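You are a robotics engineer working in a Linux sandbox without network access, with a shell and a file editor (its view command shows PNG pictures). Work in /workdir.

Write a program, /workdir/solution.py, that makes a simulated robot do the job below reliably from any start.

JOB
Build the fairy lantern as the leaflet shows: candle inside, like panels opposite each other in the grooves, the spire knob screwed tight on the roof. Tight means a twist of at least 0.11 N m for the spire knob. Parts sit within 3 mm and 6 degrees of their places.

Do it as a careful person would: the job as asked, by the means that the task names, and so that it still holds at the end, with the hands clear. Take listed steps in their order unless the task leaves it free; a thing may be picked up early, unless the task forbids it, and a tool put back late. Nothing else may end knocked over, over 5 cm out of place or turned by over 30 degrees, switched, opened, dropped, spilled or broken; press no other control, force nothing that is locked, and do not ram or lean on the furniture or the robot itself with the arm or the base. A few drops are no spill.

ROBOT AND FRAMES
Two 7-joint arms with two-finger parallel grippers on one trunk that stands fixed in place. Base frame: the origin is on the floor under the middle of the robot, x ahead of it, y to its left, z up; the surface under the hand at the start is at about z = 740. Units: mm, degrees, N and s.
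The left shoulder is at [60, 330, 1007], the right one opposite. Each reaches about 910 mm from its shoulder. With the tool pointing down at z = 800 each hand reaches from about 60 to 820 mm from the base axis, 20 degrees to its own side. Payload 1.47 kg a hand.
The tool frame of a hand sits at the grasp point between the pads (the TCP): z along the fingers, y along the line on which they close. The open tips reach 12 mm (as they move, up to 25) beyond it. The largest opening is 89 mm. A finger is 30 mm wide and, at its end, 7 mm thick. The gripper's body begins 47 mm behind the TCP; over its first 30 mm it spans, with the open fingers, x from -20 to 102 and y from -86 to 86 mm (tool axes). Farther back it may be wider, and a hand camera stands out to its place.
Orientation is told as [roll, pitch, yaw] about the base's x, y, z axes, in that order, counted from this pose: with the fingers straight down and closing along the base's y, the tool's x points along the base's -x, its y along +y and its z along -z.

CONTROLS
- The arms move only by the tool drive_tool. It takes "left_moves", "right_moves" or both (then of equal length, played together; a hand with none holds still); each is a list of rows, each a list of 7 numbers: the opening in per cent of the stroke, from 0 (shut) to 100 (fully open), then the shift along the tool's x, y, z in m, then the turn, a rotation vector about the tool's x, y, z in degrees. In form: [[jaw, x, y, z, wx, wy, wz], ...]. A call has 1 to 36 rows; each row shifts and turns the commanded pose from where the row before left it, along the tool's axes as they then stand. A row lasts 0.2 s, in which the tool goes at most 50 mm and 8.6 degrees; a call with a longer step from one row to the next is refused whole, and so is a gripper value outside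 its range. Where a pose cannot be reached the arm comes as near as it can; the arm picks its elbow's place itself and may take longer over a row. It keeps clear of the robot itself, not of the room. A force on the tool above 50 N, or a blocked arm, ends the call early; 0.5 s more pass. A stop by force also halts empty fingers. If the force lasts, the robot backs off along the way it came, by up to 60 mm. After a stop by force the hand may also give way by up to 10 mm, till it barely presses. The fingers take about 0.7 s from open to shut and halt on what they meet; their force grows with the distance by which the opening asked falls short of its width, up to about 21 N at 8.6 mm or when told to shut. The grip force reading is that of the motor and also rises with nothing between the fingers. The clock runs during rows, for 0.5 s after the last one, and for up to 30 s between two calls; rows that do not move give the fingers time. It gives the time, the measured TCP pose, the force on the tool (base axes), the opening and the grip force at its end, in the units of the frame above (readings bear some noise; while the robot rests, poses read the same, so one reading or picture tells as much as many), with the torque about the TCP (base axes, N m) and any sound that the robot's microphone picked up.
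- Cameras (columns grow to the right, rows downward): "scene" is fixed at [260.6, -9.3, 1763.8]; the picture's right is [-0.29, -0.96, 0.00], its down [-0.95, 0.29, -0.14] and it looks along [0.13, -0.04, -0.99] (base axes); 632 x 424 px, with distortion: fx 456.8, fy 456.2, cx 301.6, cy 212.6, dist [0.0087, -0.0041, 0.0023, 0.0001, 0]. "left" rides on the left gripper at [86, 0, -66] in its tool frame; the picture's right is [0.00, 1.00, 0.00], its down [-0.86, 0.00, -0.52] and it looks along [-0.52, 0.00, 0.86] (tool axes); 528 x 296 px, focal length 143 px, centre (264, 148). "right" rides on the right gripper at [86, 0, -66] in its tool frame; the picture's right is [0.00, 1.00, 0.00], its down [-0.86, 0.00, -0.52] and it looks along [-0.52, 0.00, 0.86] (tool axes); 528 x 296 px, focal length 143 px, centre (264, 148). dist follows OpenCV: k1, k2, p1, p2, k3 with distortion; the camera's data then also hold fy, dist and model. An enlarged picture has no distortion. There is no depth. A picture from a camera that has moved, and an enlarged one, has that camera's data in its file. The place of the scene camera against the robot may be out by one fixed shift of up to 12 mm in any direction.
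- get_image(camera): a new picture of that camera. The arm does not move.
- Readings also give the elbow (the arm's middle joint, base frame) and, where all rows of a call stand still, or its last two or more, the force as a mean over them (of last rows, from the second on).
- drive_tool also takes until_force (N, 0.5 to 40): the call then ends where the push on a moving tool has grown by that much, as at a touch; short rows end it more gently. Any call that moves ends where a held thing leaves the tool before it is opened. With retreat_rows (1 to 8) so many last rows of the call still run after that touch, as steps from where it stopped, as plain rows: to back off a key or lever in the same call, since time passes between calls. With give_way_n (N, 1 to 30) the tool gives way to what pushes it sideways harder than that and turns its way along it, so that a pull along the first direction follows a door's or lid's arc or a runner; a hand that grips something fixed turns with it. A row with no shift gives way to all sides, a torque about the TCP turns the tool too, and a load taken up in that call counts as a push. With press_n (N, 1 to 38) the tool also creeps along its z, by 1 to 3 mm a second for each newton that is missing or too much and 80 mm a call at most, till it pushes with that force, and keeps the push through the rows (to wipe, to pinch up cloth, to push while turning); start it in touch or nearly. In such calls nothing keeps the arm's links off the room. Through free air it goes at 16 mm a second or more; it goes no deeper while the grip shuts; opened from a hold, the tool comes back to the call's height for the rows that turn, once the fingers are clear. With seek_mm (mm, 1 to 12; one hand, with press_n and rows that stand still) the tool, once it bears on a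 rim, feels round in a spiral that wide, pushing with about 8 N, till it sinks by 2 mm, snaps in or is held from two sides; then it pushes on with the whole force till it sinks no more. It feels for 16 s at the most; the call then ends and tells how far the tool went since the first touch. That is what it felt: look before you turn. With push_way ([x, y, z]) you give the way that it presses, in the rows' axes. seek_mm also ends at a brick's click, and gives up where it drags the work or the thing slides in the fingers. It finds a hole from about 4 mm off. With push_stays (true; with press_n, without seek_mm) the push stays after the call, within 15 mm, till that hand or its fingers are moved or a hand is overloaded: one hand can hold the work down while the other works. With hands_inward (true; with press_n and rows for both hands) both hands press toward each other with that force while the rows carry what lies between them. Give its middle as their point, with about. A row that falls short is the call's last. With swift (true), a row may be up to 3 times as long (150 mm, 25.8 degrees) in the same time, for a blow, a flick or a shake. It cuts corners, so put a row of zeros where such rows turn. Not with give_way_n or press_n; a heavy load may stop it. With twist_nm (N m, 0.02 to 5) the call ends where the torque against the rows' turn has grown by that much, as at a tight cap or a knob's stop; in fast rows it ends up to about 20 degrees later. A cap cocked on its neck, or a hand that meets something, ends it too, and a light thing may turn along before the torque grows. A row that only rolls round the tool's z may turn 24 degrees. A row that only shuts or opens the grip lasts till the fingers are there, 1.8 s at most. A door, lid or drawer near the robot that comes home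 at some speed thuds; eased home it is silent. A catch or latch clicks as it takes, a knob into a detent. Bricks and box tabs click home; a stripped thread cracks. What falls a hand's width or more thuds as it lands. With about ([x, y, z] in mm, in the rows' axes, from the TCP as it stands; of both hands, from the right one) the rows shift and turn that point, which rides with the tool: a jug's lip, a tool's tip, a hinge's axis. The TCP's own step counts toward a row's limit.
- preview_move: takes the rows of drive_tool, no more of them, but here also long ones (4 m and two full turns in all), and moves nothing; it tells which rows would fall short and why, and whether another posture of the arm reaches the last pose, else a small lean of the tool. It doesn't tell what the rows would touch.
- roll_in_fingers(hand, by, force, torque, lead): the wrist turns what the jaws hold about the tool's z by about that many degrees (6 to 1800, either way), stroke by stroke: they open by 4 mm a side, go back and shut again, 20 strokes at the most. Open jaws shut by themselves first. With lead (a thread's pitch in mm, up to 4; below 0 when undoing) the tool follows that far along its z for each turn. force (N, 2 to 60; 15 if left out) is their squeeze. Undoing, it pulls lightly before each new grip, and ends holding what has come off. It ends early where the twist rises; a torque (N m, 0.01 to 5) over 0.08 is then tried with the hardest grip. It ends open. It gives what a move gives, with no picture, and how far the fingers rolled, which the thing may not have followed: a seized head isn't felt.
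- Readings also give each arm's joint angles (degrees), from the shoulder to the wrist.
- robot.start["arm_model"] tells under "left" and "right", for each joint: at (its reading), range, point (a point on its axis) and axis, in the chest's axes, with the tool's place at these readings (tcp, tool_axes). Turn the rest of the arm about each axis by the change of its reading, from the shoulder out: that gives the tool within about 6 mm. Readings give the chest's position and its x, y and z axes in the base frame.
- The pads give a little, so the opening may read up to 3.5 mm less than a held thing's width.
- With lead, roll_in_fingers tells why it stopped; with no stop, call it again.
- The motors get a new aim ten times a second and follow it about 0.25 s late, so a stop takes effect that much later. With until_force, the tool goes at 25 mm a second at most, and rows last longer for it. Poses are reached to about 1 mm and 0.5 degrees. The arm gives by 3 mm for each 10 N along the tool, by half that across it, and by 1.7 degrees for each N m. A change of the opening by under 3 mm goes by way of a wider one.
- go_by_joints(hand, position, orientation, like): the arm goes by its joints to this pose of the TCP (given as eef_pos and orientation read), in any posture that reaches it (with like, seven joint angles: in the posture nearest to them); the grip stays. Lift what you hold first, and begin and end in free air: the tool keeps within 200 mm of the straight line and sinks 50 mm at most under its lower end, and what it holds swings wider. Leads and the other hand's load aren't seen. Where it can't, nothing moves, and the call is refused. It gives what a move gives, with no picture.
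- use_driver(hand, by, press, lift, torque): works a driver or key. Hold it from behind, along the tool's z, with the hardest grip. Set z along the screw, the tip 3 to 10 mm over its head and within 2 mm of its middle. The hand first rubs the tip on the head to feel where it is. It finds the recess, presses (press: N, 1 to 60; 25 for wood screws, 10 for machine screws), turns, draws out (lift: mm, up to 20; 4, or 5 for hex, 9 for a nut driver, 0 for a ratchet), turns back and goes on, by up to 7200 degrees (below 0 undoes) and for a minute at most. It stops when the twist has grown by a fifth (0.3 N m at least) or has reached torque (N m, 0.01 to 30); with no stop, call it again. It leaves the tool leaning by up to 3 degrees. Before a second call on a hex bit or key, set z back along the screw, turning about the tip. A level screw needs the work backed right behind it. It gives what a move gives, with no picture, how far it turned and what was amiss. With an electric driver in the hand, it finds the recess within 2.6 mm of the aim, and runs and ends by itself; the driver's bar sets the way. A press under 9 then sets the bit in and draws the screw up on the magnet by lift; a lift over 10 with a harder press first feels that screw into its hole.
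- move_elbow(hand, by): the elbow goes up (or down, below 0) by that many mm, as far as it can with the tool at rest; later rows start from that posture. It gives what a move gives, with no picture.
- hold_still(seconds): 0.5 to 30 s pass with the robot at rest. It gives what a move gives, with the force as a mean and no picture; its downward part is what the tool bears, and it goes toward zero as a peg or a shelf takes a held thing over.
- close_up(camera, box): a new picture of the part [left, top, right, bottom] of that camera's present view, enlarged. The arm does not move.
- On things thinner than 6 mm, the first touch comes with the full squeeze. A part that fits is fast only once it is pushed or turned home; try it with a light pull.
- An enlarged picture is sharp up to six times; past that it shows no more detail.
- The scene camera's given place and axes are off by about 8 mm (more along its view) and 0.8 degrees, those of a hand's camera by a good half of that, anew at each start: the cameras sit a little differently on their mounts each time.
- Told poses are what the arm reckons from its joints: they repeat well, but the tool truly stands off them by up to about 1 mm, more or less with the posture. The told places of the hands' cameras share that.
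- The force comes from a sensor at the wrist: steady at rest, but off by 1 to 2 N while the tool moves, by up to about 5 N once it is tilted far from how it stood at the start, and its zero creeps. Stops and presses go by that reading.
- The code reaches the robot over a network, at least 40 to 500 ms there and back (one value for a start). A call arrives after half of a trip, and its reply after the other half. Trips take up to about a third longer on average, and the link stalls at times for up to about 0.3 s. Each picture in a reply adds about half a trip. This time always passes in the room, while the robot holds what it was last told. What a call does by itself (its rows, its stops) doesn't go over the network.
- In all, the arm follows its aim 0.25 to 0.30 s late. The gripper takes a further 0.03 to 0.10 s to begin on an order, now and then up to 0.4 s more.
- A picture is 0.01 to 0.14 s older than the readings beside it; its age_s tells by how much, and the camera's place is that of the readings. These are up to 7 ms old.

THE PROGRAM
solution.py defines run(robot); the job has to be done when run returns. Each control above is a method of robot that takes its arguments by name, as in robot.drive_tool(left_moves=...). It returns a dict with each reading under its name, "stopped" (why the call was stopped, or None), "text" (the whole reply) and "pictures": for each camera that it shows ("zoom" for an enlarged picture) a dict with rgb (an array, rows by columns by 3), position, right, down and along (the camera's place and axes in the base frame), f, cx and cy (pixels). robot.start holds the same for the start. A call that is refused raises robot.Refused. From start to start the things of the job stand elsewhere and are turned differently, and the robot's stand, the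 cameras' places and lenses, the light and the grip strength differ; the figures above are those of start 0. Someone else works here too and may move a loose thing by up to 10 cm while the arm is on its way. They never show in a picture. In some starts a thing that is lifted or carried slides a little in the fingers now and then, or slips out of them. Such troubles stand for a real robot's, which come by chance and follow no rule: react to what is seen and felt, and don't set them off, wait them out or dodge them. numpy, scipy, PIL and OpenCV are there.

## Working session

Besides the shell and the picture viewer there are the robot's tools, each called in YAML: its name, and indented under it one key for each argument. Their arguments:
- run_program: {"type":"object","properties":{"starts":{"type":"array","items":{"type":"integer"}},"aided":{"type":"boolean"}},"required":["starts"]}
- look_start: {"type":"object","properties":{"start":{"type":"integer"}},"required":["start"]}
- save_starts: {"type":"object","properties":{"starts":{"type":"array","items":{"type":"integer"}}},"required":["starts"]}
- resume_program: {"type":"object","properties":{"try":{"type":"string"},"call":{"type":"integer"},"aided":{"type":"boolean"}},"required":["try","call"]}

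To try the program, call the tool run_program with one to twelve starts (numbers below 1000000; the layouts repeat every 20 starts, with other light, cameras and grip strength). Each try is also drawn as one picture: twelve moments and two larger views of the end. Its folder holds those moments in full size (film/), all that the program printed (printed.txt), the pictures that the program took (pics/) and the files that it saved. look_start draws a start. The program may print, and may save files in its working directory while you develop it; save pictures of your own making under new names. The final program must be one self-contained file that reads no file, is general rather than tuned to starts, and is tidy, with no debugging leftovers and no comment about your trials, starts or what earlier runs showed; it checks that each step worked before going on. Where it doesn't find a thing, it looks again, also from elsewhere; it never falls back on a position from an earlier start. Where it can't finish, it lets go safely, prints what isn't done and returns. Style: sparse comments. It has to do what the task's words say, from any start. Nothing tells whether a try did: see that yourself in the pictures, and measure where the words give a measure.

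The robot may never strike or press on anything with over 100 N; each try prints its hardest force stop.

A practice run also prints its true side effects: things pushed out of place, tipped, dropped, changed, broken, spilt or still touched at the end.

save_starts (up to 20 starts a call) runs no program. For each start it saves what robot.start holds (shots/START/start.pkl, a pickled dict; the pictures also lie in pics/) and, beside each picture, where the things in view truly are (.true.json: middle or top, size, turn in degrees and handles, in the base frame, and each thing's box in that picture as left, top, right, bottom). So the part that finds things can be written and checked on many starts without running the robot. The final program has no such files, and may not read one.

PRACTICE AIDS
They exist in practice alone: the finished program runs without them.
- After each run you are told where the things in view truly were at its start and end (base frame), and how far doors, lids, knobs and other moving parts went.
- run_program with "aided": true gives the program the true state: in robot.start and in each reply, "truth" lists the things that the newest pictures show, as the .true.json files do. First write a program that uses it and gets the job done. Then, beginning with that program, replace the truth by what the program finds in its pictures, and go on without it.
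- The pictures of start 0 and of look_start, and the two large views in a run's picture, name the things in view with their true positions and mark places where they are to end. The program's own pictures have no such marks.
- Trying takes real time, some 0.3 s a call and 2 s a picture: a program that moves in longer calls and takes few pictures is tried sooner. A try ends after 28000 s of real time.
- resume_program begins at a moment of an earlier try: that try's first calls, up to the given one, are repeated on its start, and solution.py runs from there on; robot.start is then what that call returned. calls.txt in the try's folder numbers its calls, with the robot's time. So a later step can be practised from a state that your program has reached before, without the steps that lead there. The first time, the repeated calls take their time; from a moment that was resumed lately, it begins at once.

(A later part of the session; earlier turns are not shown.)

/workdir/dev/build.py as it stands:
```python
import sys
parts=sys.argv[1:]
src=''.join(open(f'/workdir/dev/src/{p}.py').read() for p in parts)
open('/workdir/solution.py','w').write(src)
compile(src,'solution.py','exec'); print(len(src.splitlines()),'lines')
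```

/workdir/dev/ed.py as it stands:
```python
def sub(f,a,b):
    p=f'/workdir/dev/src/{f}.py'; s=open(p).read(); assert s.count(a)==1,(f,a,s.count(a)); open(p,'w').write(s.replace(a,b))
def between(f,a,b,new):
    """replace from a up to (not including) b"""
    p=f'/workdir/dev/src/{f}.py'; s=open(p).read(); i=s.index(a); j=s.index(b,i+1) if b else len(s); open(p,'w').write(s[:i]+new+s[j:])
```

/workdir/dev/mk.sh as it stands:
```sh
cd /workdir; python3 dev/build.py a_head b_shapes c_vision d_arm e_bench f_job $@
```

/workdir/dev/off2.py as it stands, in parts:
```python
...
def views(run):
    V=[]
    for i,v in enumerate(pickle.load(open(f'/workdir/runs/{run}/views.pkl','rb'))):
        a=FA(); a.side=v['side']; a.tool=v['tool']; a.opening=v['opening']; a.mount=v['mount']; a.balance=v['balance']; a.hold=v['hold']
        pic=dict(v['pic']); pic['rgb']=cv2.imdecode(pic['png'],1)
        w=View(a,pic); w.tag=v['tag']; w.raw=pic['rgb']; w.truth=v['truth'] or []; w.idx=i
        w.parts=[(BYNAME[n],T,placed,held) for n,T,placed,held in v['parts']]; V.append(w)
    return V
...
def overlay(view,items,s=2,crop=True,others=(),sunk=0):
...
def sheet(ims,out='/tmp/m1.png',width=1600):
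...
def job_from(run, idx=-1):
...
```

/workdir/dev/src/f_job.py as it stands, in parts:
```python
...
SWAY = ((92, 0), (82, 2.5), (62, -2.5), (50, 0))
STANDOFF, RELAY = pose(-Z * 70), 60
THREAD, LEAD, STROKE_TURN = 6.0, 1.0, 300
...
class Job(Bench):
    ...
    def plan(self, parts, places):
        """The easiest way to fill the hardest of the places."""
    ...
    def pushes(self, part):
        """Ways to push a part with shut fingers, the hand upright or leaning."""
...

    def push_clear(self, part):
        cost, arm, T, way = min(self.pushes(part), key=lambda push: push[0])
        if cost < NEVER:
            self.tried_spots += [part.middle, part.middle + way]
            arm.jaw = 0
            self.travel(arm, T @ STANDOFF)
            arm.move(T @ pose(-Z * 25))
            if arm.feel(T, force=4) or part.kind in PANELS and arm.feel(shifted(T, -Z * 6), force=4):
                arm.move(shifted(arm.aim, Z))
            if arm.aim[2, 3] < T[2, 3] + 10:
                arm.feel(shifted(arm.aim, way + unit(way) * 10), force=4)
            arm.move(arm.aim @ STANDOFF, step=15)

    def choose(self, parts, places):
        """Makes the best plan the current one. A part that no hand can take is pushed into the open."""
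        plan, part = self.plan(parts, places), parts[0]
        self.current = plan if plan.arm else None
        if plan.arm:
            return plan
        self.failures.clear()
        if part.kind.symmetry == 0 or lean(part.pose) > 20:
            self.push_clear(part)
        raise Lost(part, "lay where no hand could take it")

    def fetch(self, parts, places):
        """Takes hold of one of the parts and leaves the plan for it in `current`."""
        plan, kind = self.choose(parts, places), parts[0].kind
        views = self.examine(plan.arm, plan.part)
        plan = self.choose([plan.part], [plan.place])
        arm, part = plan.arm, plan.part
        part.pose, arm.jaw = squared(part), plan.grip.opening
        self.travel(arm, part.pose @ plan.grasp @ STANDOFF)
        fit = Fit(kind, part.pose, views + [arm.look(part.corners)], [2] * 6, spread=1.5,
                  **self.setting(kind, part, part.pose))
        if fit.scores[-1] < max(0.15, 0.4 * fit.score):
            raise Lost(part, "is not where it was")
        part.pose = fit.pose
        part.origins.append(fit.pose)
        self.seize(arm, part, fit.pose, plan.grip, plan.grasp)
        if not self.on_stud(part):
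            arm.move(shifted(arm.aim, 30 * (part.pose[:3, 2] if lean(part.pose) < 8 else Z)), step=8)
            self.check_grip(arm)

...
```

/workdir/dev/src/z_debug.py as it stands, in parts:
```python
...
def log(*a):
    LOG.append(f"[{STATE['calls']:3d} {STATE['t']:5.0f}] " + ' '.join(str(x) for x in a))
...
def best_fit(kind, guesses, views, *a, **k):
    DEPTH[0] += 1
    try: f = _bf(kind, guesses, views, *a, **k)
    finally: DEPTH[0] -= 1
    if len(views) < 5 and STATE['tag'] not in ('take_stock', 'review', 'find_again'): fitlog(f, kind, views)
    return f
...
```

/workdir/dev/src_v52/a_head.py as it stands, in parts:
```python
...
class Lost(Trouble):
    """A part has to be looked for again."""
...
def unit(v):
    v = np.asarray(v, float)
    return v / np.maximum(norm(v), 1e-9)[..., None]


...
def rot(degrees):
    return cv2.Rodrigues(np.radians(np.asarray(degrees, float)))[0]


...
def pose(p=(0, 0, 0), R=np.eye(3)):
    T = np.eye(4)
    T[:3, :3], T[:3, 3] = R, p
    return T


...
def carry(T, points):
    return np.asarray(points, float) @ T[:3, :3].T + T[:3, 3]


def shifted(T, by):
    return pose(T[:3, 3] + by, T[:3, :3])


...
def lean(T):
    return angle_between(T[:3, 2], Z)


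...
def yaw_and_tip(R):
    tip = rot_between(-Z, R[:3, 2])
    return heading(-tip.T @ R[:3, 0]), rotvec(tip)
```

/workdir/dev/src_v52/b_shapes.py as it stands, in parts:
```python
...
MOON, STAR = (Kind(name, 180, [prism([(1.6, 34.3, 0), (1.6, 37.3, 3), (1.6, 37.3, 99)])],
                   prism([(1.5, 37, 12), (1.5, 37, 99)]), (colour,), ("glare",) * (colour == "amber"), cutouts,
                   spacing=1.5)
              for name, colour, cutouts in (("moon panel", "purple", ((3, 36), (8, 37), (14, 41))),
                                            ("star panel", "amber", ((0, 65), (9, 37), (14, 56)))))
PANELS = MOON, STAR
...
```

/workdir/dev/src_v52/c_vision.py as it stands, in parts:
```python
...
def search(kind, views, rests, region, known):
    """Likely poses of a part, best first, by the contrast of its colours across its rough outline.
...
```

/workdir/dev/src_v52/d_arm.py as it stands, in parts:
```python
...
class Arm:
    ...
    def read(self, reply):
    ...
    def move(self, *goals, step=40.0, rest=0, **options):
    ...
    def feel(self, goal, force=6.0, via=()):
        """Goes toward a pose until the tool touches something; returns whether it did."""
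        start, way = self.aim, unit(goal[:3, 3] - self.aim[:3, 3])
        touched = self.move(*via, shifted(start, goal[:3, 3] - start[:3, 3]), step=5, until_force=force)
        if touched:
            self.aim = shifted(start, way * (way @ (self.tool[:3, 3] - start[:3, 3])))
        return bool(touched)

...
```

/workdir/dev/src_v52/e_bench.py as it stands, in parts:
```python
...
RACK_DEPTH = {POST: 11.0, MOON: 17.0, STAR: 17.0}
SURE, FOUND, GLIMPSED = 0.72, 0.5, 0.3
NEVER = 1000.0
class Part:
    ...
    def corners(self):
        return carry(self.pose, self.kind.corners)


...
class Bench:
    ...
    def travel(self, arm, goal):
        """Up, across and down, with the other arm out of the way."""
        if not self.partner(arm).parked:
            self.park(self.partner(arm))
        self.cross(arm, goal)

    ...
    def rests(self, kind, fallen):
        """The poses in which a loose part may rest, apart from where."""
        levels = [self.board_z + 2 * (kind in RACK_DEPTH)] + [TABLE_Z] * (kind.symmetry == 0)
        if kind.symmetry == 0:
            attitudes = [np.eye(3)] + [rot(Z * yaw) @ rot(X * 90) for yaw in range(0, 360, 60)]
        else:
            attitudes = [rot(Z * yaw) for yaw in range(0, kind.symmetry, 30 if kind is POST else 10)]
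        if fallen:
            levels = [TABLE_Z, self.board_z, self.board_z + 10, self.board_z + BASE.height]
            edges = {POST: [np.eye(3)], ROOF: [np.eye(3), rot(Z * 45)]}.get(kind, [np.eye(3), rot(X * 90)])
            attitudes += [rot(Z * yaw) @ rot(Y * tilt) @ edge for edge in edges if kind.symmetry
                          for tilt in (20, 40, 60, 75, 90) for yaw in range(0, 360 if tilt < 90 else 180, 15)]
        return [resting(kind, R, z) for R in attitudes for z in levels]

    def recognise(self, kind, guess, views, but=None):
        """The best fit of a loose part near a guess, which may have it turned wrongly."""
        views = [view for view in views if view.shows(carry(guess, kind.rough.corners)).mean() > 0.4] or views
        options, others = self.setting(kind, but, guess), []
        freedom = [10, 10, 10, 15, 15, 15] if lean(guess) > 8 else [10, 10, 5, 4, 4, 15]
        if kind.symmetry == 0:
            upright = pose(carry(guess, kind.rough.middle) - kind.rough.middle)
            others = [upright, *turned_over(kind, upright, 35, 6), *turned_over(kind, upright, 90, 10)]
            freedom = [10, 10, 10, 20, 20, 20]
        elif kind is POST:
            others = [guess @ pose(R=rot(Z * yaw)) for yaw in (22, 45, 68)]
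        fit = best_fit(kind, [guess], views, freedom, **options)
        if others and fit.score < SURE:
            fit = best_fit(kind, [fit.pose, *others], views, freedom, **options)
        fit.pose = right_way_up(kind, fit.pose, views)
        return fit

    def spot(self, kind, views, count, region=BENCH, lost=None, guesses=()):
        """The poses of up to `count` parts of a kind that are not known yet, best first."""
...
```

```bash
cd /workdir; cat > /tmp/e.py <<'E'
exec(open('/workdir/dev/ed.py').read())
sub('e_bench','''        fit = best_fit(kind, [guess], views, freedom, **options)
        if others and fit.score < SURE:
''','''        fit = best_fit(kind, [guess], views, freedom, **options)
        if kind in PANELS and lean(fit.pose) < 45 and fit.pose[2, 3] < self.board_z - 3:
            on_side = self.recognise(kind, fit.pose @ ON_LONG_EDGE, views, but)
            if on_side.score > fit.score - 0.1:
                return on_side
        if others and fit.score < SURE:
''')
sub('e_bench','''SURE, FOUND, GLIMPSED''','''ON_LONG_EDGE = pose((0, MOON.height / 2, MOON.height - MOON.corners[:, 1].max()), rot(X * 90))
SURE, FOUND, GLIMPSED''')
sub('e_bench','for tilt in (20, 40, 60, 75, 90) for yaw','for tilt in (0, 20, 40, 60, 75, 90) for yaw')
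E
cat dev/ed.py; grep -n "not gripped" -B12 -A3 runs/053_start1305/log.txt | cut -c1-200 | head -120
```

```text
def sub(f,a,b):
    p=f'/workdir/dev/src/{f}.py'; s=open(p).read(); assert s.count(a)==1,(f,a,s.count(a)); open(p,'w').write(s.replace(a,b))
def between(f,a,b,new):
    """replace from a up to (not including) b"""
    p=f'/workdir/dev/src/{f}.py'; s=open(p).read(); i=s.index(a); j=s.index(b,i+1) if b else len(s); open(p,'w').write(s[:i]+new+s[j:])
166-[300   700] look_over ok 
167-[300   700] plan moon panel cost 27.5 left at [ 543.8 -194.7  794.3] pitch 15 w 3 -> [42.5  0.  20. ] 
168-[308   723]    fit moon panel views [85, 86] sc 0.03 [6 1] seen 358 moved [-5.2  0.9 -0.1 -0.2 -0.5 -7.1] [ 544.7 -189.5  794.2] lean 0.9 yaw -96.5 
169-[308   723] TROUBLE in examine : a moon panel is not where it was
170-[318   745] find_again [ 514.8 -157.6  762.7] lean 89.5 yaw 88.7  cpu 16.1
171-[322   768]    fit base views [90, 91] sc 0.76 [80 71] seen 2508 moved [ 0.  -0.4  0.3 -0.  -0.  -0.1] [544.8 -64.8 761.1] lean 0.0 yaw -0.1 
172-[322   768] look_over ok 
173-[322   768] plan moon panel cost 173.7 right at [ 514.8 -157.6  762.7] pitch 90 w 75 relay -> [42.5  0.  20. ] 
174-[326   780]    fit moon panel views [92, 93] sc 0.86 [87 88] seen 642 moved [-0.5  0.4 -0.3  0.1  0.3 -1. ] [ 514.5 -157.4  763.3] lean 89.8 yaw 89.6 
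175-[326   780] plan moon panel cost 171.5 right at [ 514.5 -157.4  763.3] pitch 90 w 75 relay -> [42.5  0.  20. ] 
176-[328   785]    fit moon panel views [92, 93, 94] sc 0.87 [87 88 89] seen 974 moved [-0.1  0.1  0.   0.  -0.   0.1] [ 514.5 -157.3  763.4] lean 89.8 yaw 89.5 
177-[330   790]    drive 14 {'until_force': 4} STOPPED right tcp [ 477.8 -160.4  776.2] yaw -180 tip [15.7  0.1] w 89.0 F [-0.5  0.6  1.4] Mz 0.0 J [ 33  15 -14 135  39  31 -15]
178:[334   798] TROUBLE in seize : a moon panel was not gripped well
179-[341   811] find_again [ 515.3 -158.5  763.3] lean 89.5 yaw 88.3  cpu 18.7
180-[345   837]    fit base views [98, 99] sc 0.76 [80 72] seen 2567 moved [ 0.1 -0.   0.1 -0.  -0.   0. ] [544.9 -64.9 761. ] lean 0.0 yaw -0.1 
181-[345   837] look_over ok 
182-[345   837] plan moon panel cost 204.7 right at [ 515.3 -158.5  763.3] pitch 90 w 75 relay -> [42.5  0.  20. ] 
183-[349   848]    fit moon panel views [100, 101] sc 0.86 [87 88] seen 643 moved [-0.1  0.5  0.3 -0.1  0.2 -1.6] [ 515.6 -158.1  763.6] lean 89.7 yaw 88.9 
184-[349   848] plan moon panel cost 202.0 right at [ 515.6 -158.1  763.6] pitch 90 w 75 relay -> [42.5  0.  20. ] 
185-[351   853]    fit moon panel views [100, 101, 102] sc 0.87 [87 88 88] seen 954 moved [ 0.1 -0.  -0.1 -0.   0.  -0. ] [ 515.5 -158.   763.5] lean 89.7 yaw 88.9 
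186-[353   859]    drive 15 {'until_force': 4} STOPPED right tcp [ 534.5 -161.3  776.4] yaw -180 tip [15.6 -0.4] w 88.3 F [-0.5  0.4  0.7] Mz -0.03 J [ 29  23 -13 124  37  35 -14]
187:[357   865] TROUBLE in seize : a moon panel was not gripped well
188-[364   878] find_again [ 515.2 -158.4  763. ] lean 89.5 yaw 88.5  cpu 18.3
189-[368   904]    fit base views [106, 107] sc 0.76 [81 72] seen 2508 moved [-0.2  0.1  0.4 -0.  -0.  -0. ] [544.7 -64.8 761.2] lean 0.0 yaw -0.1 
190-[368   904] look_over ok 
191-[368   904] plan moon panel cost 333.5 right at [ 515.2 -158.4  763. ] pitch 90 w 75 relay -> [42.5  0.  20. ] 
192-[372   916]    fit moon panel views [108, 109] sc 0.86 [87 88] seen 642 moved [ 0.1  0.7 -0.1 -0.1  0.3 -1.4] [ 515.1 -157.7  763.2] lean 89.7 yaw 89.3 
193-[372   916] plan moon panel cost 332.1 right at [ 515.1 -157.7  763.2] pitch 90 w 75 relay -> [42.5  0.  20. ] 
194-[374   921]    fit moon panel views [108, 109, 110] sc 0.87 [87 88 88] seen 945 moved [-0.2  0.1 -0.   0.  -0.   0. ] [ 515.1 -157.7  763.4] lean 89.7 yaw 89.2 
195-[376   927]    drive 14 {'until_force': 4} STOPPED right tcp [ 553.7 -162.2  776.6] yaw -180 tip [15.8  0.1] w 89.0 F [-1.   1.   1.2] Mz -0.04 J [ 27  26 -12 119  36  37 -14]
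196:[380   933] TROUBLE in seize : a moon panel was not gripped well
197-[387   946] find_again [ 514.8 -158.1  763.1] lean 89.5 yaw 88.7  cpu 19.1
198-[391   972]    fit base views [114, 115] sc 0.76 [81 73] seen 2508 moved [ 0.   0.1  0.4 -0.  -0.   0.1] [544.7 -64.6 761.2] lean 0.0 yaw -0.0 
199-[391   972] look_over ok 
200-[391   972] plan moon panel cost 773.5 left at [ 514.8 -158.1  763.1] pitch 90 w 75 relay -> [42.5  0.  20. ] 
201-[399   995]    fit moon panel views [116, 117] sc 0.87 [87 89] seen 545 moved [ 0.4  0.6  0.6 -0.1  0.5 -1.4] [ 515.4 -157.3  762.9] lean 90.0 yaw 90.4 
202-[399   995] plan moon panel cost 848.8 right at [ 515.4 -157.3  762.9] pitch 90 w 75 relay -> [42.5  0.  20. ] 
203-[404  1007]    fit moon panel views [116, 117, 118] sc 0.87 [87 88 88] seen 857 moved [-0.2  0.  -0.3 -0.  -0.1 -0. ] [ 515.2 -157.4  763.1] lean 89.9 yaw 90.1 
204-[406  1013]    drive 15 {'until_force': 4} STOPPED right tcp [ 533.7 -162.5  779.8] yaw -179 tip [16.1  0.1] w 89.0 F [0.4 0.8 0.4] Mz 0.01 J [ 20  22  -5 124  32  34 -12]
205:[410  1020] TROUBLE in seize : a moon panel was not gripped well
206-[417  1033] find_again [ 545.6 -221.4  752.5] lean 90.2 yaw -130.9  cpu 18.3
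207-[421  1058]    fit base views [122, 123] sc 0.78 [81 74] seen 2576 moved [ 0.  -0.   0.3 -0.  -0.  -0. ] [544.8 -64.6 761.1] lean 0.0 yaw -0.1 
208-[421  1058] look_over ok 
```

```bash
cd /workdir; cat > /tmp/a.py <<'E'
exec(open('/workdir/dev/off2.py').read())
V=views('053_start1305')
ims=[]
for i in (92,93,94,102,110,118):
    v=V[i]; k,T,_,_=[p for p in v.parts if p[0] is MOON and not p[2]][0]
    print(i,v.tag,v.tool[:3,3],yaw_and_tip(v.tool),T[:3,3],T[:3,0],T[:3,2],carry(T,k.corners)[:,2].min(),carry(T,k.corners)[:,2].max())
    ims.append(overlay(v,[(k,T)],s=1.5,crop=False))
sheet(ims)
E
python3 /tmp/a.py
```

```text
92 examine [ 568.8 -145.5  930.4] (np.float64(-165.0001745331467), array([0.2, 0.1, 0. ])) [ 465.3 -157.9  762.3] [ 0.   0.3 -1. ] [1. 0. 0.] 749.8976772859038 775.5770911224503
93 examine [ 552.  -198.3  930.2] (np.float64(135.0), array([ 0.1, -0.1,  0. ])) [ 465.3 -157.9  762.3] [ 0.   0.3 -1. ] [1. 0. 0.] 749.8976772859038 775.5770911224503
94 fetch [ 476.1 -182.4  847.1] (np.float64(-179.6437834423015), array([16. , -0.3,  0. ])) [ 465.  -157.7  763.1] [ 0.   0.3 -1. ] [1. 0. 0.] 751.3564999934558 775.2864287284356
102 fetch [ 533.5 -181.5  846.6] (np.float64(-179.84485093756706), array([15.7, -0.4,  0. ])) [ 466.1 -158.1  763.3] [ 0.   0.3 -1. ] [1. 0. 0.] 751.5613580528371 775.5747691286138
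110 fetch [ 553.7 -182.1  847.5] (np.float64(-179.6), array([15.9,  0.1,  0. ])) [ 465.6 -158.   762.9] [ 0.   0.3 -1. ] [1. 0. 0.] 751.2397572237196 775.1497293249525
118 fetch [ 534.2 -181.5  845.8] (np.float64(-179.4), array([16.2,  0.2,  0. ])) [ 465.9 -157.8  762.8] [-0.   0.3 -1. ] [1. 0. 0.] 750.9426481435333 774.7839810754194
```

View /tmp/m1.png

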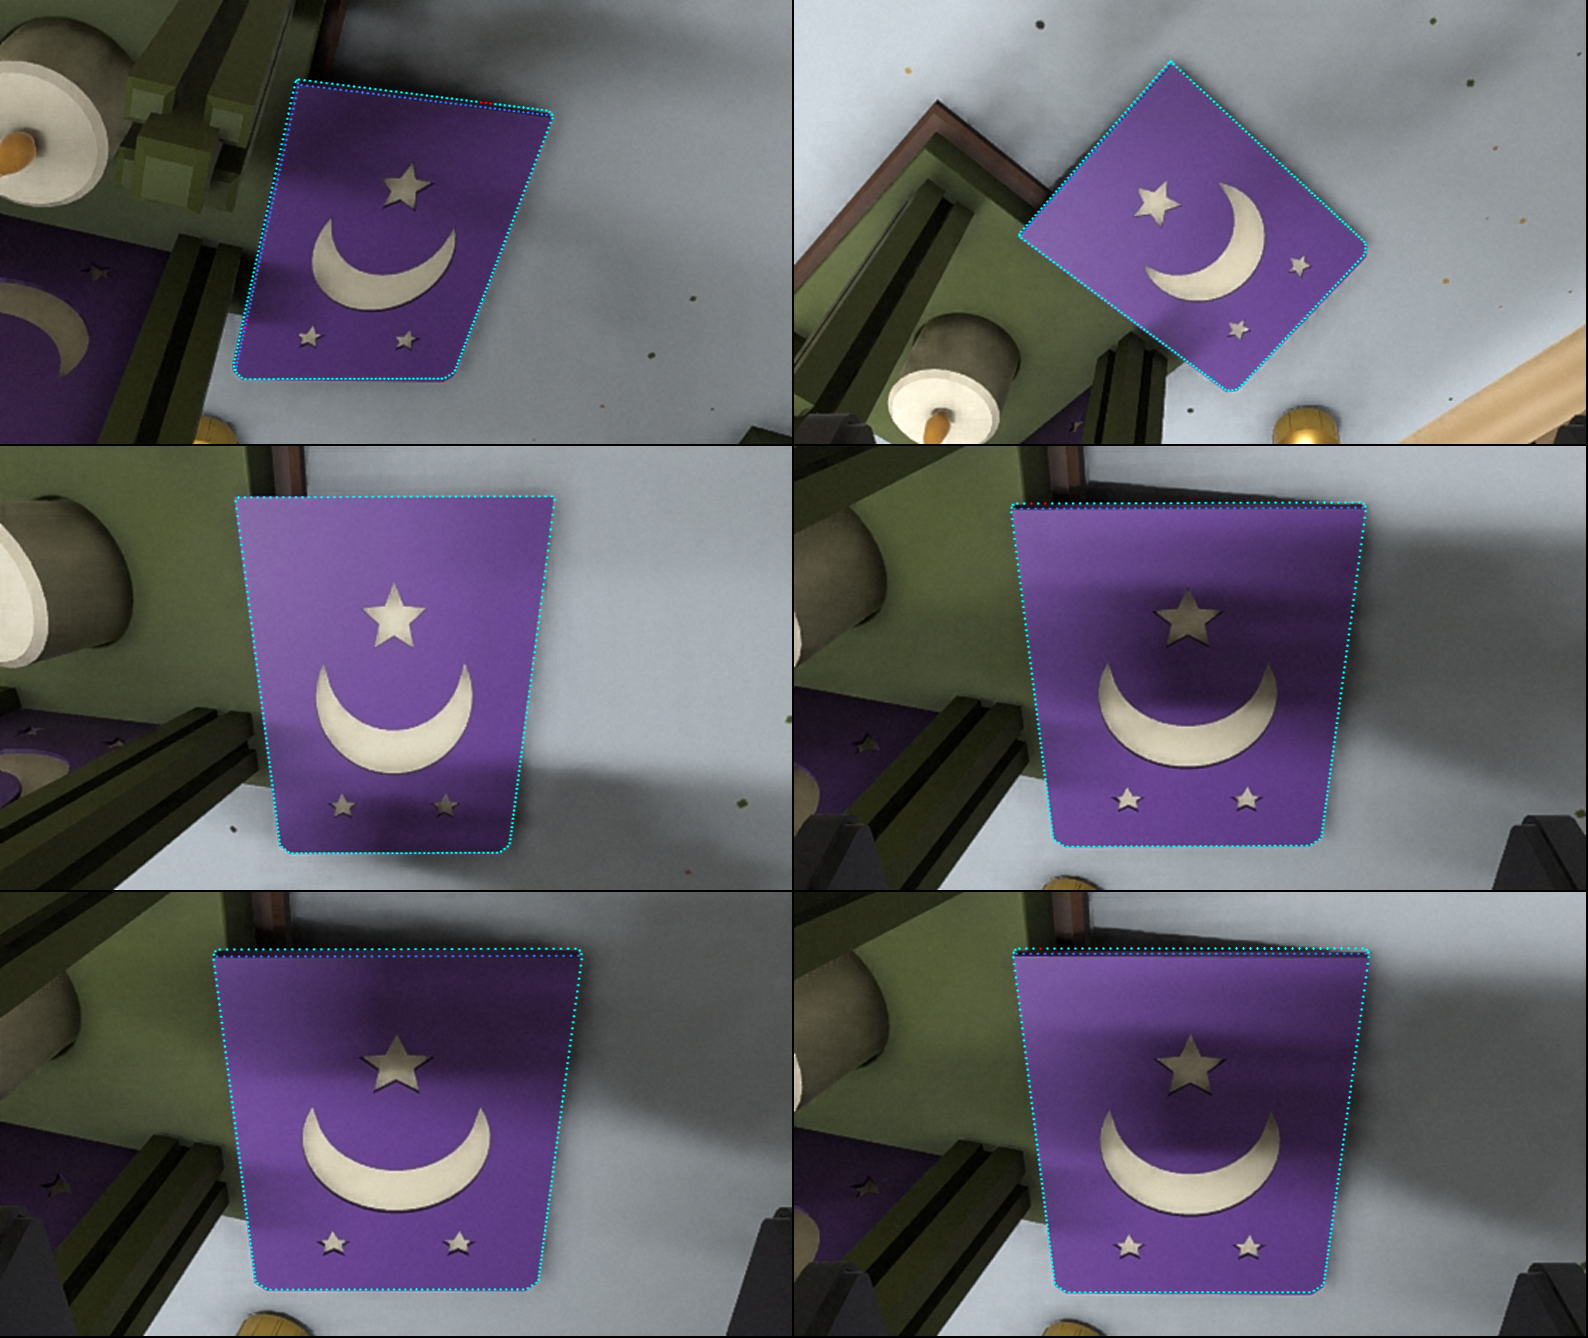

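```bash
cd /workdir; python3 /tmp/e.py; cat > /tmp/a.py <<'E'
import glob,re
for f in sorted(glob.glob('/workdir/runs/0[345]*/log.txt')):
    L=open(f).read().split('\n')
    for i,l in enumerate(L):
        m=re.search(r'plan (.*?) cost ([\d.]+) (left|right)',l)
        if m and float(m.group(2))>300:
            nxt=None
            for l2 in L[i+1:]:
                if 'TROUBLE' in l2 or 'inspect' in l2 or ' plan ' in l2 or 'set_down' in l2 or 'hand' in l2:
                    nxt=l2;break
            if nxt and ' plan ' in nxt: continue
            print(f.split('/')[-2],l[12:110],'=>',(nxt or '')[12:90])
E
python3 /tmp/a.py | cut -c1-210
```

```text
035_start400 plan spire knob cost 378.5 right at [ 482.5 -120.   760.2] pitch 90 w 27 relay -> [  0.   0. 180.] => TROUBLE in fetch : a spire knob lay where no hand could take it
038_start708 plan spire knob cost 410.6 left at [549.3  -2.9 760.8] pitch -125 w 27 relay -> [  0.   0. 180.]  => TROUBLE in cross : the left arm does not reach its goal
046_start1122 plan roof cost 708.8 right at [ 777.7 -201.8  785.2] pitch -30 w 30 -> [  0.   0. 120.]  => TROUBLE in examine : a roof is not where it was
053_start1305 plan moon panel cost 332.1 right at [ 515.1 -157.7  763.2] pitch 90 w 75 relay -> [42.5  0.  20. ] => TROUBLE in seize : a moon panel was not gripped well
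053_start1305 plan moon panel cost 848.8 right at [ 515.4 -157.3  762.9] pitch 90 w 75 relay -> [42.5  0.  20. ] => TROUBLE in seize : a moon panel was not gripped well
053_start1317 plan moon panel cost 920.2 left at [464.5  60.4 791.2] pitch -65 w 75 relay -> [42.5  0.  20. ]  => TROUBLE in cross : the left arm does not reach its goal
053_start1317 plan moon panel cost 932.6 left at [464.3  60.6 791.2] pitch -65 w 75 relay -> [42.5  0.  20. ]  => TROUBLE in cross : the left arm does not reach its goal
053_start1317 plan moon panel cost 979.8 left at [464.6  60.1 791.2] pitch -65 w 75 relay -> [42.5  0.  20. ]  => TROUBLE in cross : the left arm does not reach its goal
053_start1317 plan moon panel cost 917.3 left at [464.5  60.4 791.2] pitch -65 w 75 relay -> [42.5  0.  20. ]  => TROUBLE in cross : the left arm does not reach its goal
053_start1317 plan moon panel cost 923.2 left at [464.5  60.3 791.3] pitch -65 w 75 relay -> [42.5  0.  20. ]  => TROUBLE in cross : the left arm does not reach its goal
053_start1317 plan moon panel cost 947.0 left at [464.4  60.6 791.2] pitch -65 w 75 relay -> [42.5  0.  20. ]  => TROUBLE in cross : the left arm does not reach its goal
053_start1317 plan moon panel cost 918.2 left at [464.5  60.2 791. ] pitch -65 w 75 relay -> [42.5  0.  20. ]  => TROUBLE in cross : the left arm does not reach its goal
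053_start1317 plan moon panel cost 923.5 left at [464.2  60.6 791. ] pitch -65 w 75 relay -> [42.5  0.  20. ]  => TROUBLE in cross : the left arm does not reach its goal
053_start1317 plan moon panel cost 947.3 left at [464.4  60.4 791.3] pitch -65 w 75 relay -> [42.5  0.  20. ]  => TROUBLE in cross : the left arm does not reach its goal
053_start1317 plan moon panel cost 919.4 left at [464.7  60.3 790.9] pitch -65 w 75 relay -> [42.5  0.  20. ]  => TROUBLE in cross : the left arm does not reach its goal
053_start1317 plan moon panel cost 923.7 left at [464.4  60.6 791. ] pitch -65 w 75 relay -> [42.5  0.  20. ]  => TROUBLE in cross : the left arm does not reach its goal
```

```bash
cd /workdir; cat > /tmp/e.py <<'E'
exec(open('/workdir/dev/ed.py').read())
between('f_job','    def push_clear(self, part):','    def fetch(self, parts, places):','''    def push_clear(self, part):
        """Pushes a fallen part into the open; returns whether there was a way."""
        if part.kind.symmetry and lean(part.pose) < 20:
            return False
        cost, arm, T, way = min(self.pushes(part), key=lambda push: push[0])
        if cost >= NEVER:
            return False
        self.tried_spots += [part.middle, part.middle + way]
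        arm.jaw = 0
        self.travel(arm, T @ STANDOFF)
        arm.move(T @ pose(-Z * 25))
        if arm.feel(T, force=4) or part.kind in PANELS and arm.feel(shifted(T, -Z * 6), force=4):
            arm.move(shifted(arm.aim, Z))
        if arm.aim[2, 3] < T[2, 3] + 10:
            arm.feel(shifted(arm.aim, way + unit(way) * 10), force=4)
        arm.move(arm.aim @ STANDOFF, step=15)
        return True

    def choose(self, parts, places):
        """Makes the best plan the current one, unless the part first has to be pushed into the open."""
        plan, self.current = self.plan(parts, places), None
        if plan.cost > AWKWARD and self.push_clear(parts[0]) or not plan.arm:
            self.failures.clear()
            raise Lost(parts[0], "lay where no hand could take it")
        self.current = plan
        return plan

''')
sub('f_job','STANDOFF, RELAY = pose(-Z * 70), 60','STANDOFF, RELAY, AWKWARD = pose(-Z * 70), 60, 300')
E
python3 /tmp/e.py; cat dev/src/z_debug.py | sed -n 1,113p
```

```text
# ================================================================ DEBUG TAIL
import pickle, time, traceback, sys
np.set_printoptions(precision=1, suppress=True, linewidth=200)
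LOG = []; DATA = []; STATE = dict(t=0, calls=0, truth=[], tag='', job=None)
def log(*a):
    LOG.append(f"[{STATE['calls']:3d} {STATE['t']:5.0f}] " + ' '.join(str(x) for x in a))
class Spy:
    def __init__(s, r): s._r = r; s.start = r.start; s.Refused = r.Refused
    def __getattr__(s, name):
        f = getattr(s._r, name)
        def g(**k):
            STATE['calls'] += 1
            try: r = f(**k)
            except s._r.Refused as e:
                log('REFUSED', name, str(e)[:300]); raise
            STATE['t'] = r.get('t', STATE['t'])
            if r.get('truth') is not None and r.get('pictures'): STATE['truth'] = r['truth']
            if r.get('stopped') and not any(w in r['stopped'] for w in ('as much as was asked', 'it sank and bears', 'torque grew')): log('STOP', name, r['stopped'][:200])
            snd = [l for l in r['text'].split('\n') if 'sound' in l.lower() or 'heard' in l.lower()]
            if snd: log('SOUND', snd)
            return r
        return g
_rd = Arm.read
def _read(s, reply):
    if s.side + '_wrist_force' in reply: s.force = np.array(reply[s.side + '_wrist_force'], float)
    return _rd(s, reply)
Arm.read = _read
_vi = View.__init__
def _init(s, arm, pic):
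    _vi(s, arm, pic); s.idx = len(DATA); s.truth = STATE['truth']
    j = STATE['job']; j.others()
    DATA.append(dict(side=arm.side, tool=arm.tool, pic={k: pic[k] for k in ('f', 'cx', 'cy')} | dict(png=cv2.imencode('.png', pic['rgb'])[1]), opening=arm.opening, tag=STATE['tag'],
                     mount=arm.mount.copy(), balance=arm.balance.copy(), truth=STATE['truth'], hold=arm.hold if arm.load else None,
                     parts=[(p.kind.name, p.pose.copy(), p.place is not None, p is arm.load) for p in j.parts]))
View.__init__ = _init
def vs_truth(kind, T):
    c = carry(T, kind.middle); best = None
    for t in STATE['truth'] or []:
        if kind.name.split()[0] in t['name'] and 'centre' in t:
            d = c - t['centre']
            if best is None or norm(d) < norm(best[0]): best = (d, t)
    return '' if best is None else f"| est-true {best[0]} tilt {best[1]['tilt']} yaw {best[1]['yaw']}"
def desc(kind, T): return f"{carry(T, kind.middle)} lean {lean(T):.1f} yaw {heading(T[:3, 0]):.1f} {vs_truth(kind, T)}"
def tooldesc(a): return f"{a.side} tcp {a.tool[:3, 3]} yaw {yaw_and_tip(a.tool)[0]:.0f} tip {yaw_and_tip(a.tool)[1][:2]} w {a.opening} F {a.force} Mz {a.moment[2]} J {a.joints.round().astype(int)}"
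def wrap_method(cls, name, after=None, tag=False):
    f = getattr(cls, name)
    def g(s, *a, **k):
        old = STATE['tag']
        if tag: STATE['tag'] = name
        c0 = time.process_time()
        try: r = f(s, *a, **k)
        except Trouble as e:
            if not getattr(e, 'logged', 0): log('TROUBLE in', name, ':', e); e.logged = 1
            raise
        finally: STATE['tag'] = old
        if after:
            m = after(s, r, *a, **k)
            if m: log(name, m, f'cpu {time.process_time() - c0:.1f}' if time.process_time() - c0 > 3 else '')
        return r
    setattr(cls, name, g)
def fitlog(f, kind, views):
    log('   fit', kind.name, 'views', [v.idx for v in views], 'sc', f'{f.score:.2f}', np.round(f.scores * 100).astype(int), f'seen {f.seen:.0f} moved', f.moved, desc(kind, f.pose))
DEPTH = [0]
_fi = Fit.__init__
def _finit(s, kind, guess, views, *a, **k):
    _fi(s, kind, guess, views, *a, **k)
    if not DEPTH[0] and not (k.get('frame') is not None) and STATE['tag'] != 'review': fitlog(s, kind, views)
Fit.__init__ = _finit
_bf = best_fit
def best_fit(kind, guesses, views, *a, **k):
    DEPTH[0] += 1
    try: f = _bf(kind, guesses, views, *a, **k)
    finally: DEPTH[0] -= 1
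    if len(views) < 5 and STATE['tag'] not in ('take_stock', 'review', 'find_again'): fitlog(f, kind, views)
    return f
wrap_method(Job, 'plan', lambda s, p, *a: p.arm and f"{p.part.kind.name} cost {p.cost:.1f} {p.arm.side} at {p.part.middle} pitch {round(angle_between(p.grasp[:3, 2], -Z) * (1 if p.grasp[2, 0] > -1e-6 else -1))} w {p.grip.width:.0f}{'' if p.direct else ' relay'} -> {p.place[:3, 3]}")
wrap_method(Job, 'take_stock', lambda s, r, *a: ''.join(f"\n      {p.kind.name} {p.middle} lean {lean(p.pose):.0f}" for p in s.parts), True)
wrap_method(Job, 'calibrate', lambda s, r, arm, *a: f"{arm.side} {(inv(MOUNT) @ arm.mount)[:3, 3]} {rotvec(inv(MOUNT) @ arm.mount)} bal {arm.balance.round(2).tolist()}", True)
wrap_method(Job, 'seize', lambda s, r, arm, *a: tooldesc(arm), True)
wrap_method(Job, 'fetch', None, True)
wrap_method(Job, 'hand_over', lambda s, r, arm: 'done', True)
wrap_method(Job, 'put', lambda s, r, arm, place: f"dz {(arm.tool @ arm.hold)[2, 3] - (s.base.pose @ place)[2, 3]:.1f} " + tooldesc(arm), True)
wrap_method(Job, 'inspect', lambda s, r, arm, part, place: 'ok', True)
wrap_method(Job, 'find_again', lambda s, r, part, *a: desc(part.kind, part.pose), True)
wrap_method(Job, 'look_over', lambda s, r: 'ok')
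for n in ('review', 'examine', 'survey', 'screw', 'set_down', 'cross'): wrap_method(Job, n, None, n != 'cross')
wrap_method(Job, 'track_load', lambda s, r, arm, *a, **k: f'slid {arm.load.pose[2, 3] - (arm.tool @ arm.hold)[2, 3]:.1f} ' + desc(arm.load.kind, arm.tool @ arm.hold))
wrap_method(Job, 'twist', lambda s, r, arm: f'{r:.2f} ' + tooldesc(arm))
_mv = Arm.move
def _move(s, *goals, **k):
    r = _mv(s, *goals, **k)
    if not r and s.off(goals[-1]) > 8: log('MISSED', goals[-1][:3, 3], f'yaw {yaw_and_tip(goals[-1])[0]:.0f}', tooldesc(s))
    return r
Arm.move = _move
_dr = Arm.drive
def _drive(s, rows, **o):
    r = _dr(s, rows, **o)
    if (o and STATE['tag'] != 'seize') or (o and r): log('   drive', len(rows), {k: v for k, v in o.items() if k != 'push_way'}, 'STOPPED' if r else '', tooldesc(s))
    return r
Arm.drive = _drive
_ji = Job.__init__
def _jinit(s, robot): STATE['job'] = s; _ji(s, robot)
Job.__init__ = _jinit
_run = run
def run(robot):
    try: _run(Spy(robot))
    except Exception:
        log(traceback.format_exc()); print(traceback.format_exc()[-700:])
    print(f"t {STATE['t']:.0f} calls {STATE['calls']} cpu {time.process_time():.0f}")
    open('log.txt', 'w').write('\n'.join(LOG) + '\n')
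    pickle.dump(DATA, open('views.pkl', 'wb'))
```

```bash
cd /workdir; cat dev/stock.py; cat > /tmp/a.py <<'E'
exec(open('/workdir/dev/off2.py').read())
import os
for run in sorted(os.listdir('/workdir/runs')):
    if run[:3] not in ('052','046'): continue
    J,V=job_from(run,30)
    J.parts=J.parts[:1]; J.base.pose=[v for v in V if len(v.parts)>3][0].parts[0][1]
    rec=J.recognise; calls=[]
    def spy(kind,guess,views,but=None):
        f=rec(kind,guess,views,but); calls.append((kind.name[:4],round(lean(guess)),round(f.score,2),round(float(f.pose[2,3])))); return f
    J.recognise=spy
    out=[]
    for kind in PANELS:
        out+=[(round(float(T[2,3]),1),round(lean(T))) for T in J.spot(kind,V[:6],2)]
    print(run,out,[c for c in calls if c[1]>45 and c[2]>0.3])
E
python3 /tmp/a.py
```

```text
exec(open('dev/off2.py').read())
from multiprocessing import Pool
import os
def one(run):
    try: J,V=job_from(run)
    except Exception as e: return run,'skip'
    n=int(run.split('start')[1])%20
    first=[v for v in V if len(v.parts)>3]
    if not first: return run,'skip'
    J.parts=[J.base]; J.base.pose=first[0].parts[0][1]; J.board_z=J.base.pose[2,3]
    J.take_stock(V[:6]); out=[]
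    tr={}
    for v in V[:6]:
        for t in v.truth:
            if 'centre' in t: tr[tuple(t['centre'])]=t
    for p in J.parts[1:]:
        c=[norm(np.array(t['centre'])-p.middle) for t in tr.values() if p.kind.name.split()[0] in t['name']]
        if not c or min(c)>4 or (p.kind is POST and lean(p.pose)>3): out.append((p.kind.name,round(min(c or [99])),round(lean(p.pose))))
    return run,len(J.parts),out
if __name__=='__main__':
    runs=sorted(os.path.basename(os.path.dirname(p)) for d in sys.argv[1:] for p in glob.glob(f'runs/{d}*/views.pkl'))
    for r in Pool(2).imap(one,runs): print(*r,flush=True)
046_start1120 [(753.9, 3), (753.6, 3), (753.9, 3), (754.1, 3)] []
046_start1121 [(754.0, 3), (754.2, 3), (753.9, 2), (753.0, 3)] []
046_start1122 [(754.4, 3), (754.1, 3), (754.4, 3), (754.5, 3)] []
046_start1123 [(753.3, 3), (754.1, 3), (753.1, 3), (754.1, 3)] []
046_start1124 [(753.2, 3), (752.4, 3), (753.0, 3), (753.6, 3)] []
046_start1125 [(752.7, 2), (754.2, 3), (754.0, 3), (754.4, 3)] [('star', 90, np.float64(0.55), 817)]
046_start1126 [(754.1, 3), (753.1, 3), (754.6, 3), (754.6, 3)] []
046_start1127 [(754.2, 3), (753.5, 2), (754.7, 3), (754.9, 3)] []
046_start1128 [(753.4, 3), (754.4, 3), (753.9, 3), (754.4, 3)] []
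046_start1129 [(753.7, 2), (754.9, 3), (754.5, 3), (754.4, 2)] []
046_start1133 [(753.5, 3), (753.9, 3), (754.7, 3), (754.6, 2)] []
046_start1139 [(753.8, 2), (754.4, 3), (754.1, 3), (754.0, 3)] []
052_start1202 [(753.0, 3), (753.6, 2), (753.2, 3), (753.7, 3)] []
052_start1203 [(753.0, 3), (753.5, 2), (753.8, 3), (754.4, 3)] []
052_start1206 [(754.1, 3), (753.2, 3), (754.3, 3), (754.4, 3)] []
052_start1208 [(753.6, 3), (754.6, 3), (754.6, 3), (754.1, 2)] []
052_start1209 [(753.3, 3), (752.2, 3), (752.4, 3), (753.3, 3)] []
052_start1212 [(752.8, 2), (754.0, 3), (753.8, 3), (754.5, 3)] []
052_start1213 [(753.4, 3), (752.0, 3), (753.2, 2), (753.7, 2)] []
052_start1214 [(753.0, 3), (752.2, 3), (752.9, 3), (753.2, 3)] [('star', 88, np.float64(0.32), 806)]
052_start1215 [(753.7, 3), (754.0, 3), (753.6, 3), (754.0, 3)] []
052_start1216 [(753.1, 3), (753.6, 3), (753.9, 3), (753.6, 3)] []
052_start1219 [(753.4, 3), (753.6, 2), (753.9, 3), (753.9, 3)] []
052_start1228 [(752.9, 3), (753.8, 3), (754.1, 3), (753.4, 3)] []
```

```bash
cd /workdir; cat > /tmp/e.py <<'E'
exec(open('/workdir/dev/ed.py').read())
sub('e_bench','if kind in PANELS and lean(fit.pose) < 45 and fit.pose[2, 3] < self.board_z - 3:','if but and kind in PANELS and lean(fit.pose) < 45 and fit.pose[2, 3] < self.board_z - 3:')
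E
python3 /tmp/e.py; sh dev/mk.sh z_debug; python3 -c "import ast;ast.parse(open('solution.py').read())"; cp -r dev/src dev/src_v54
```

```text
1780 lines
```

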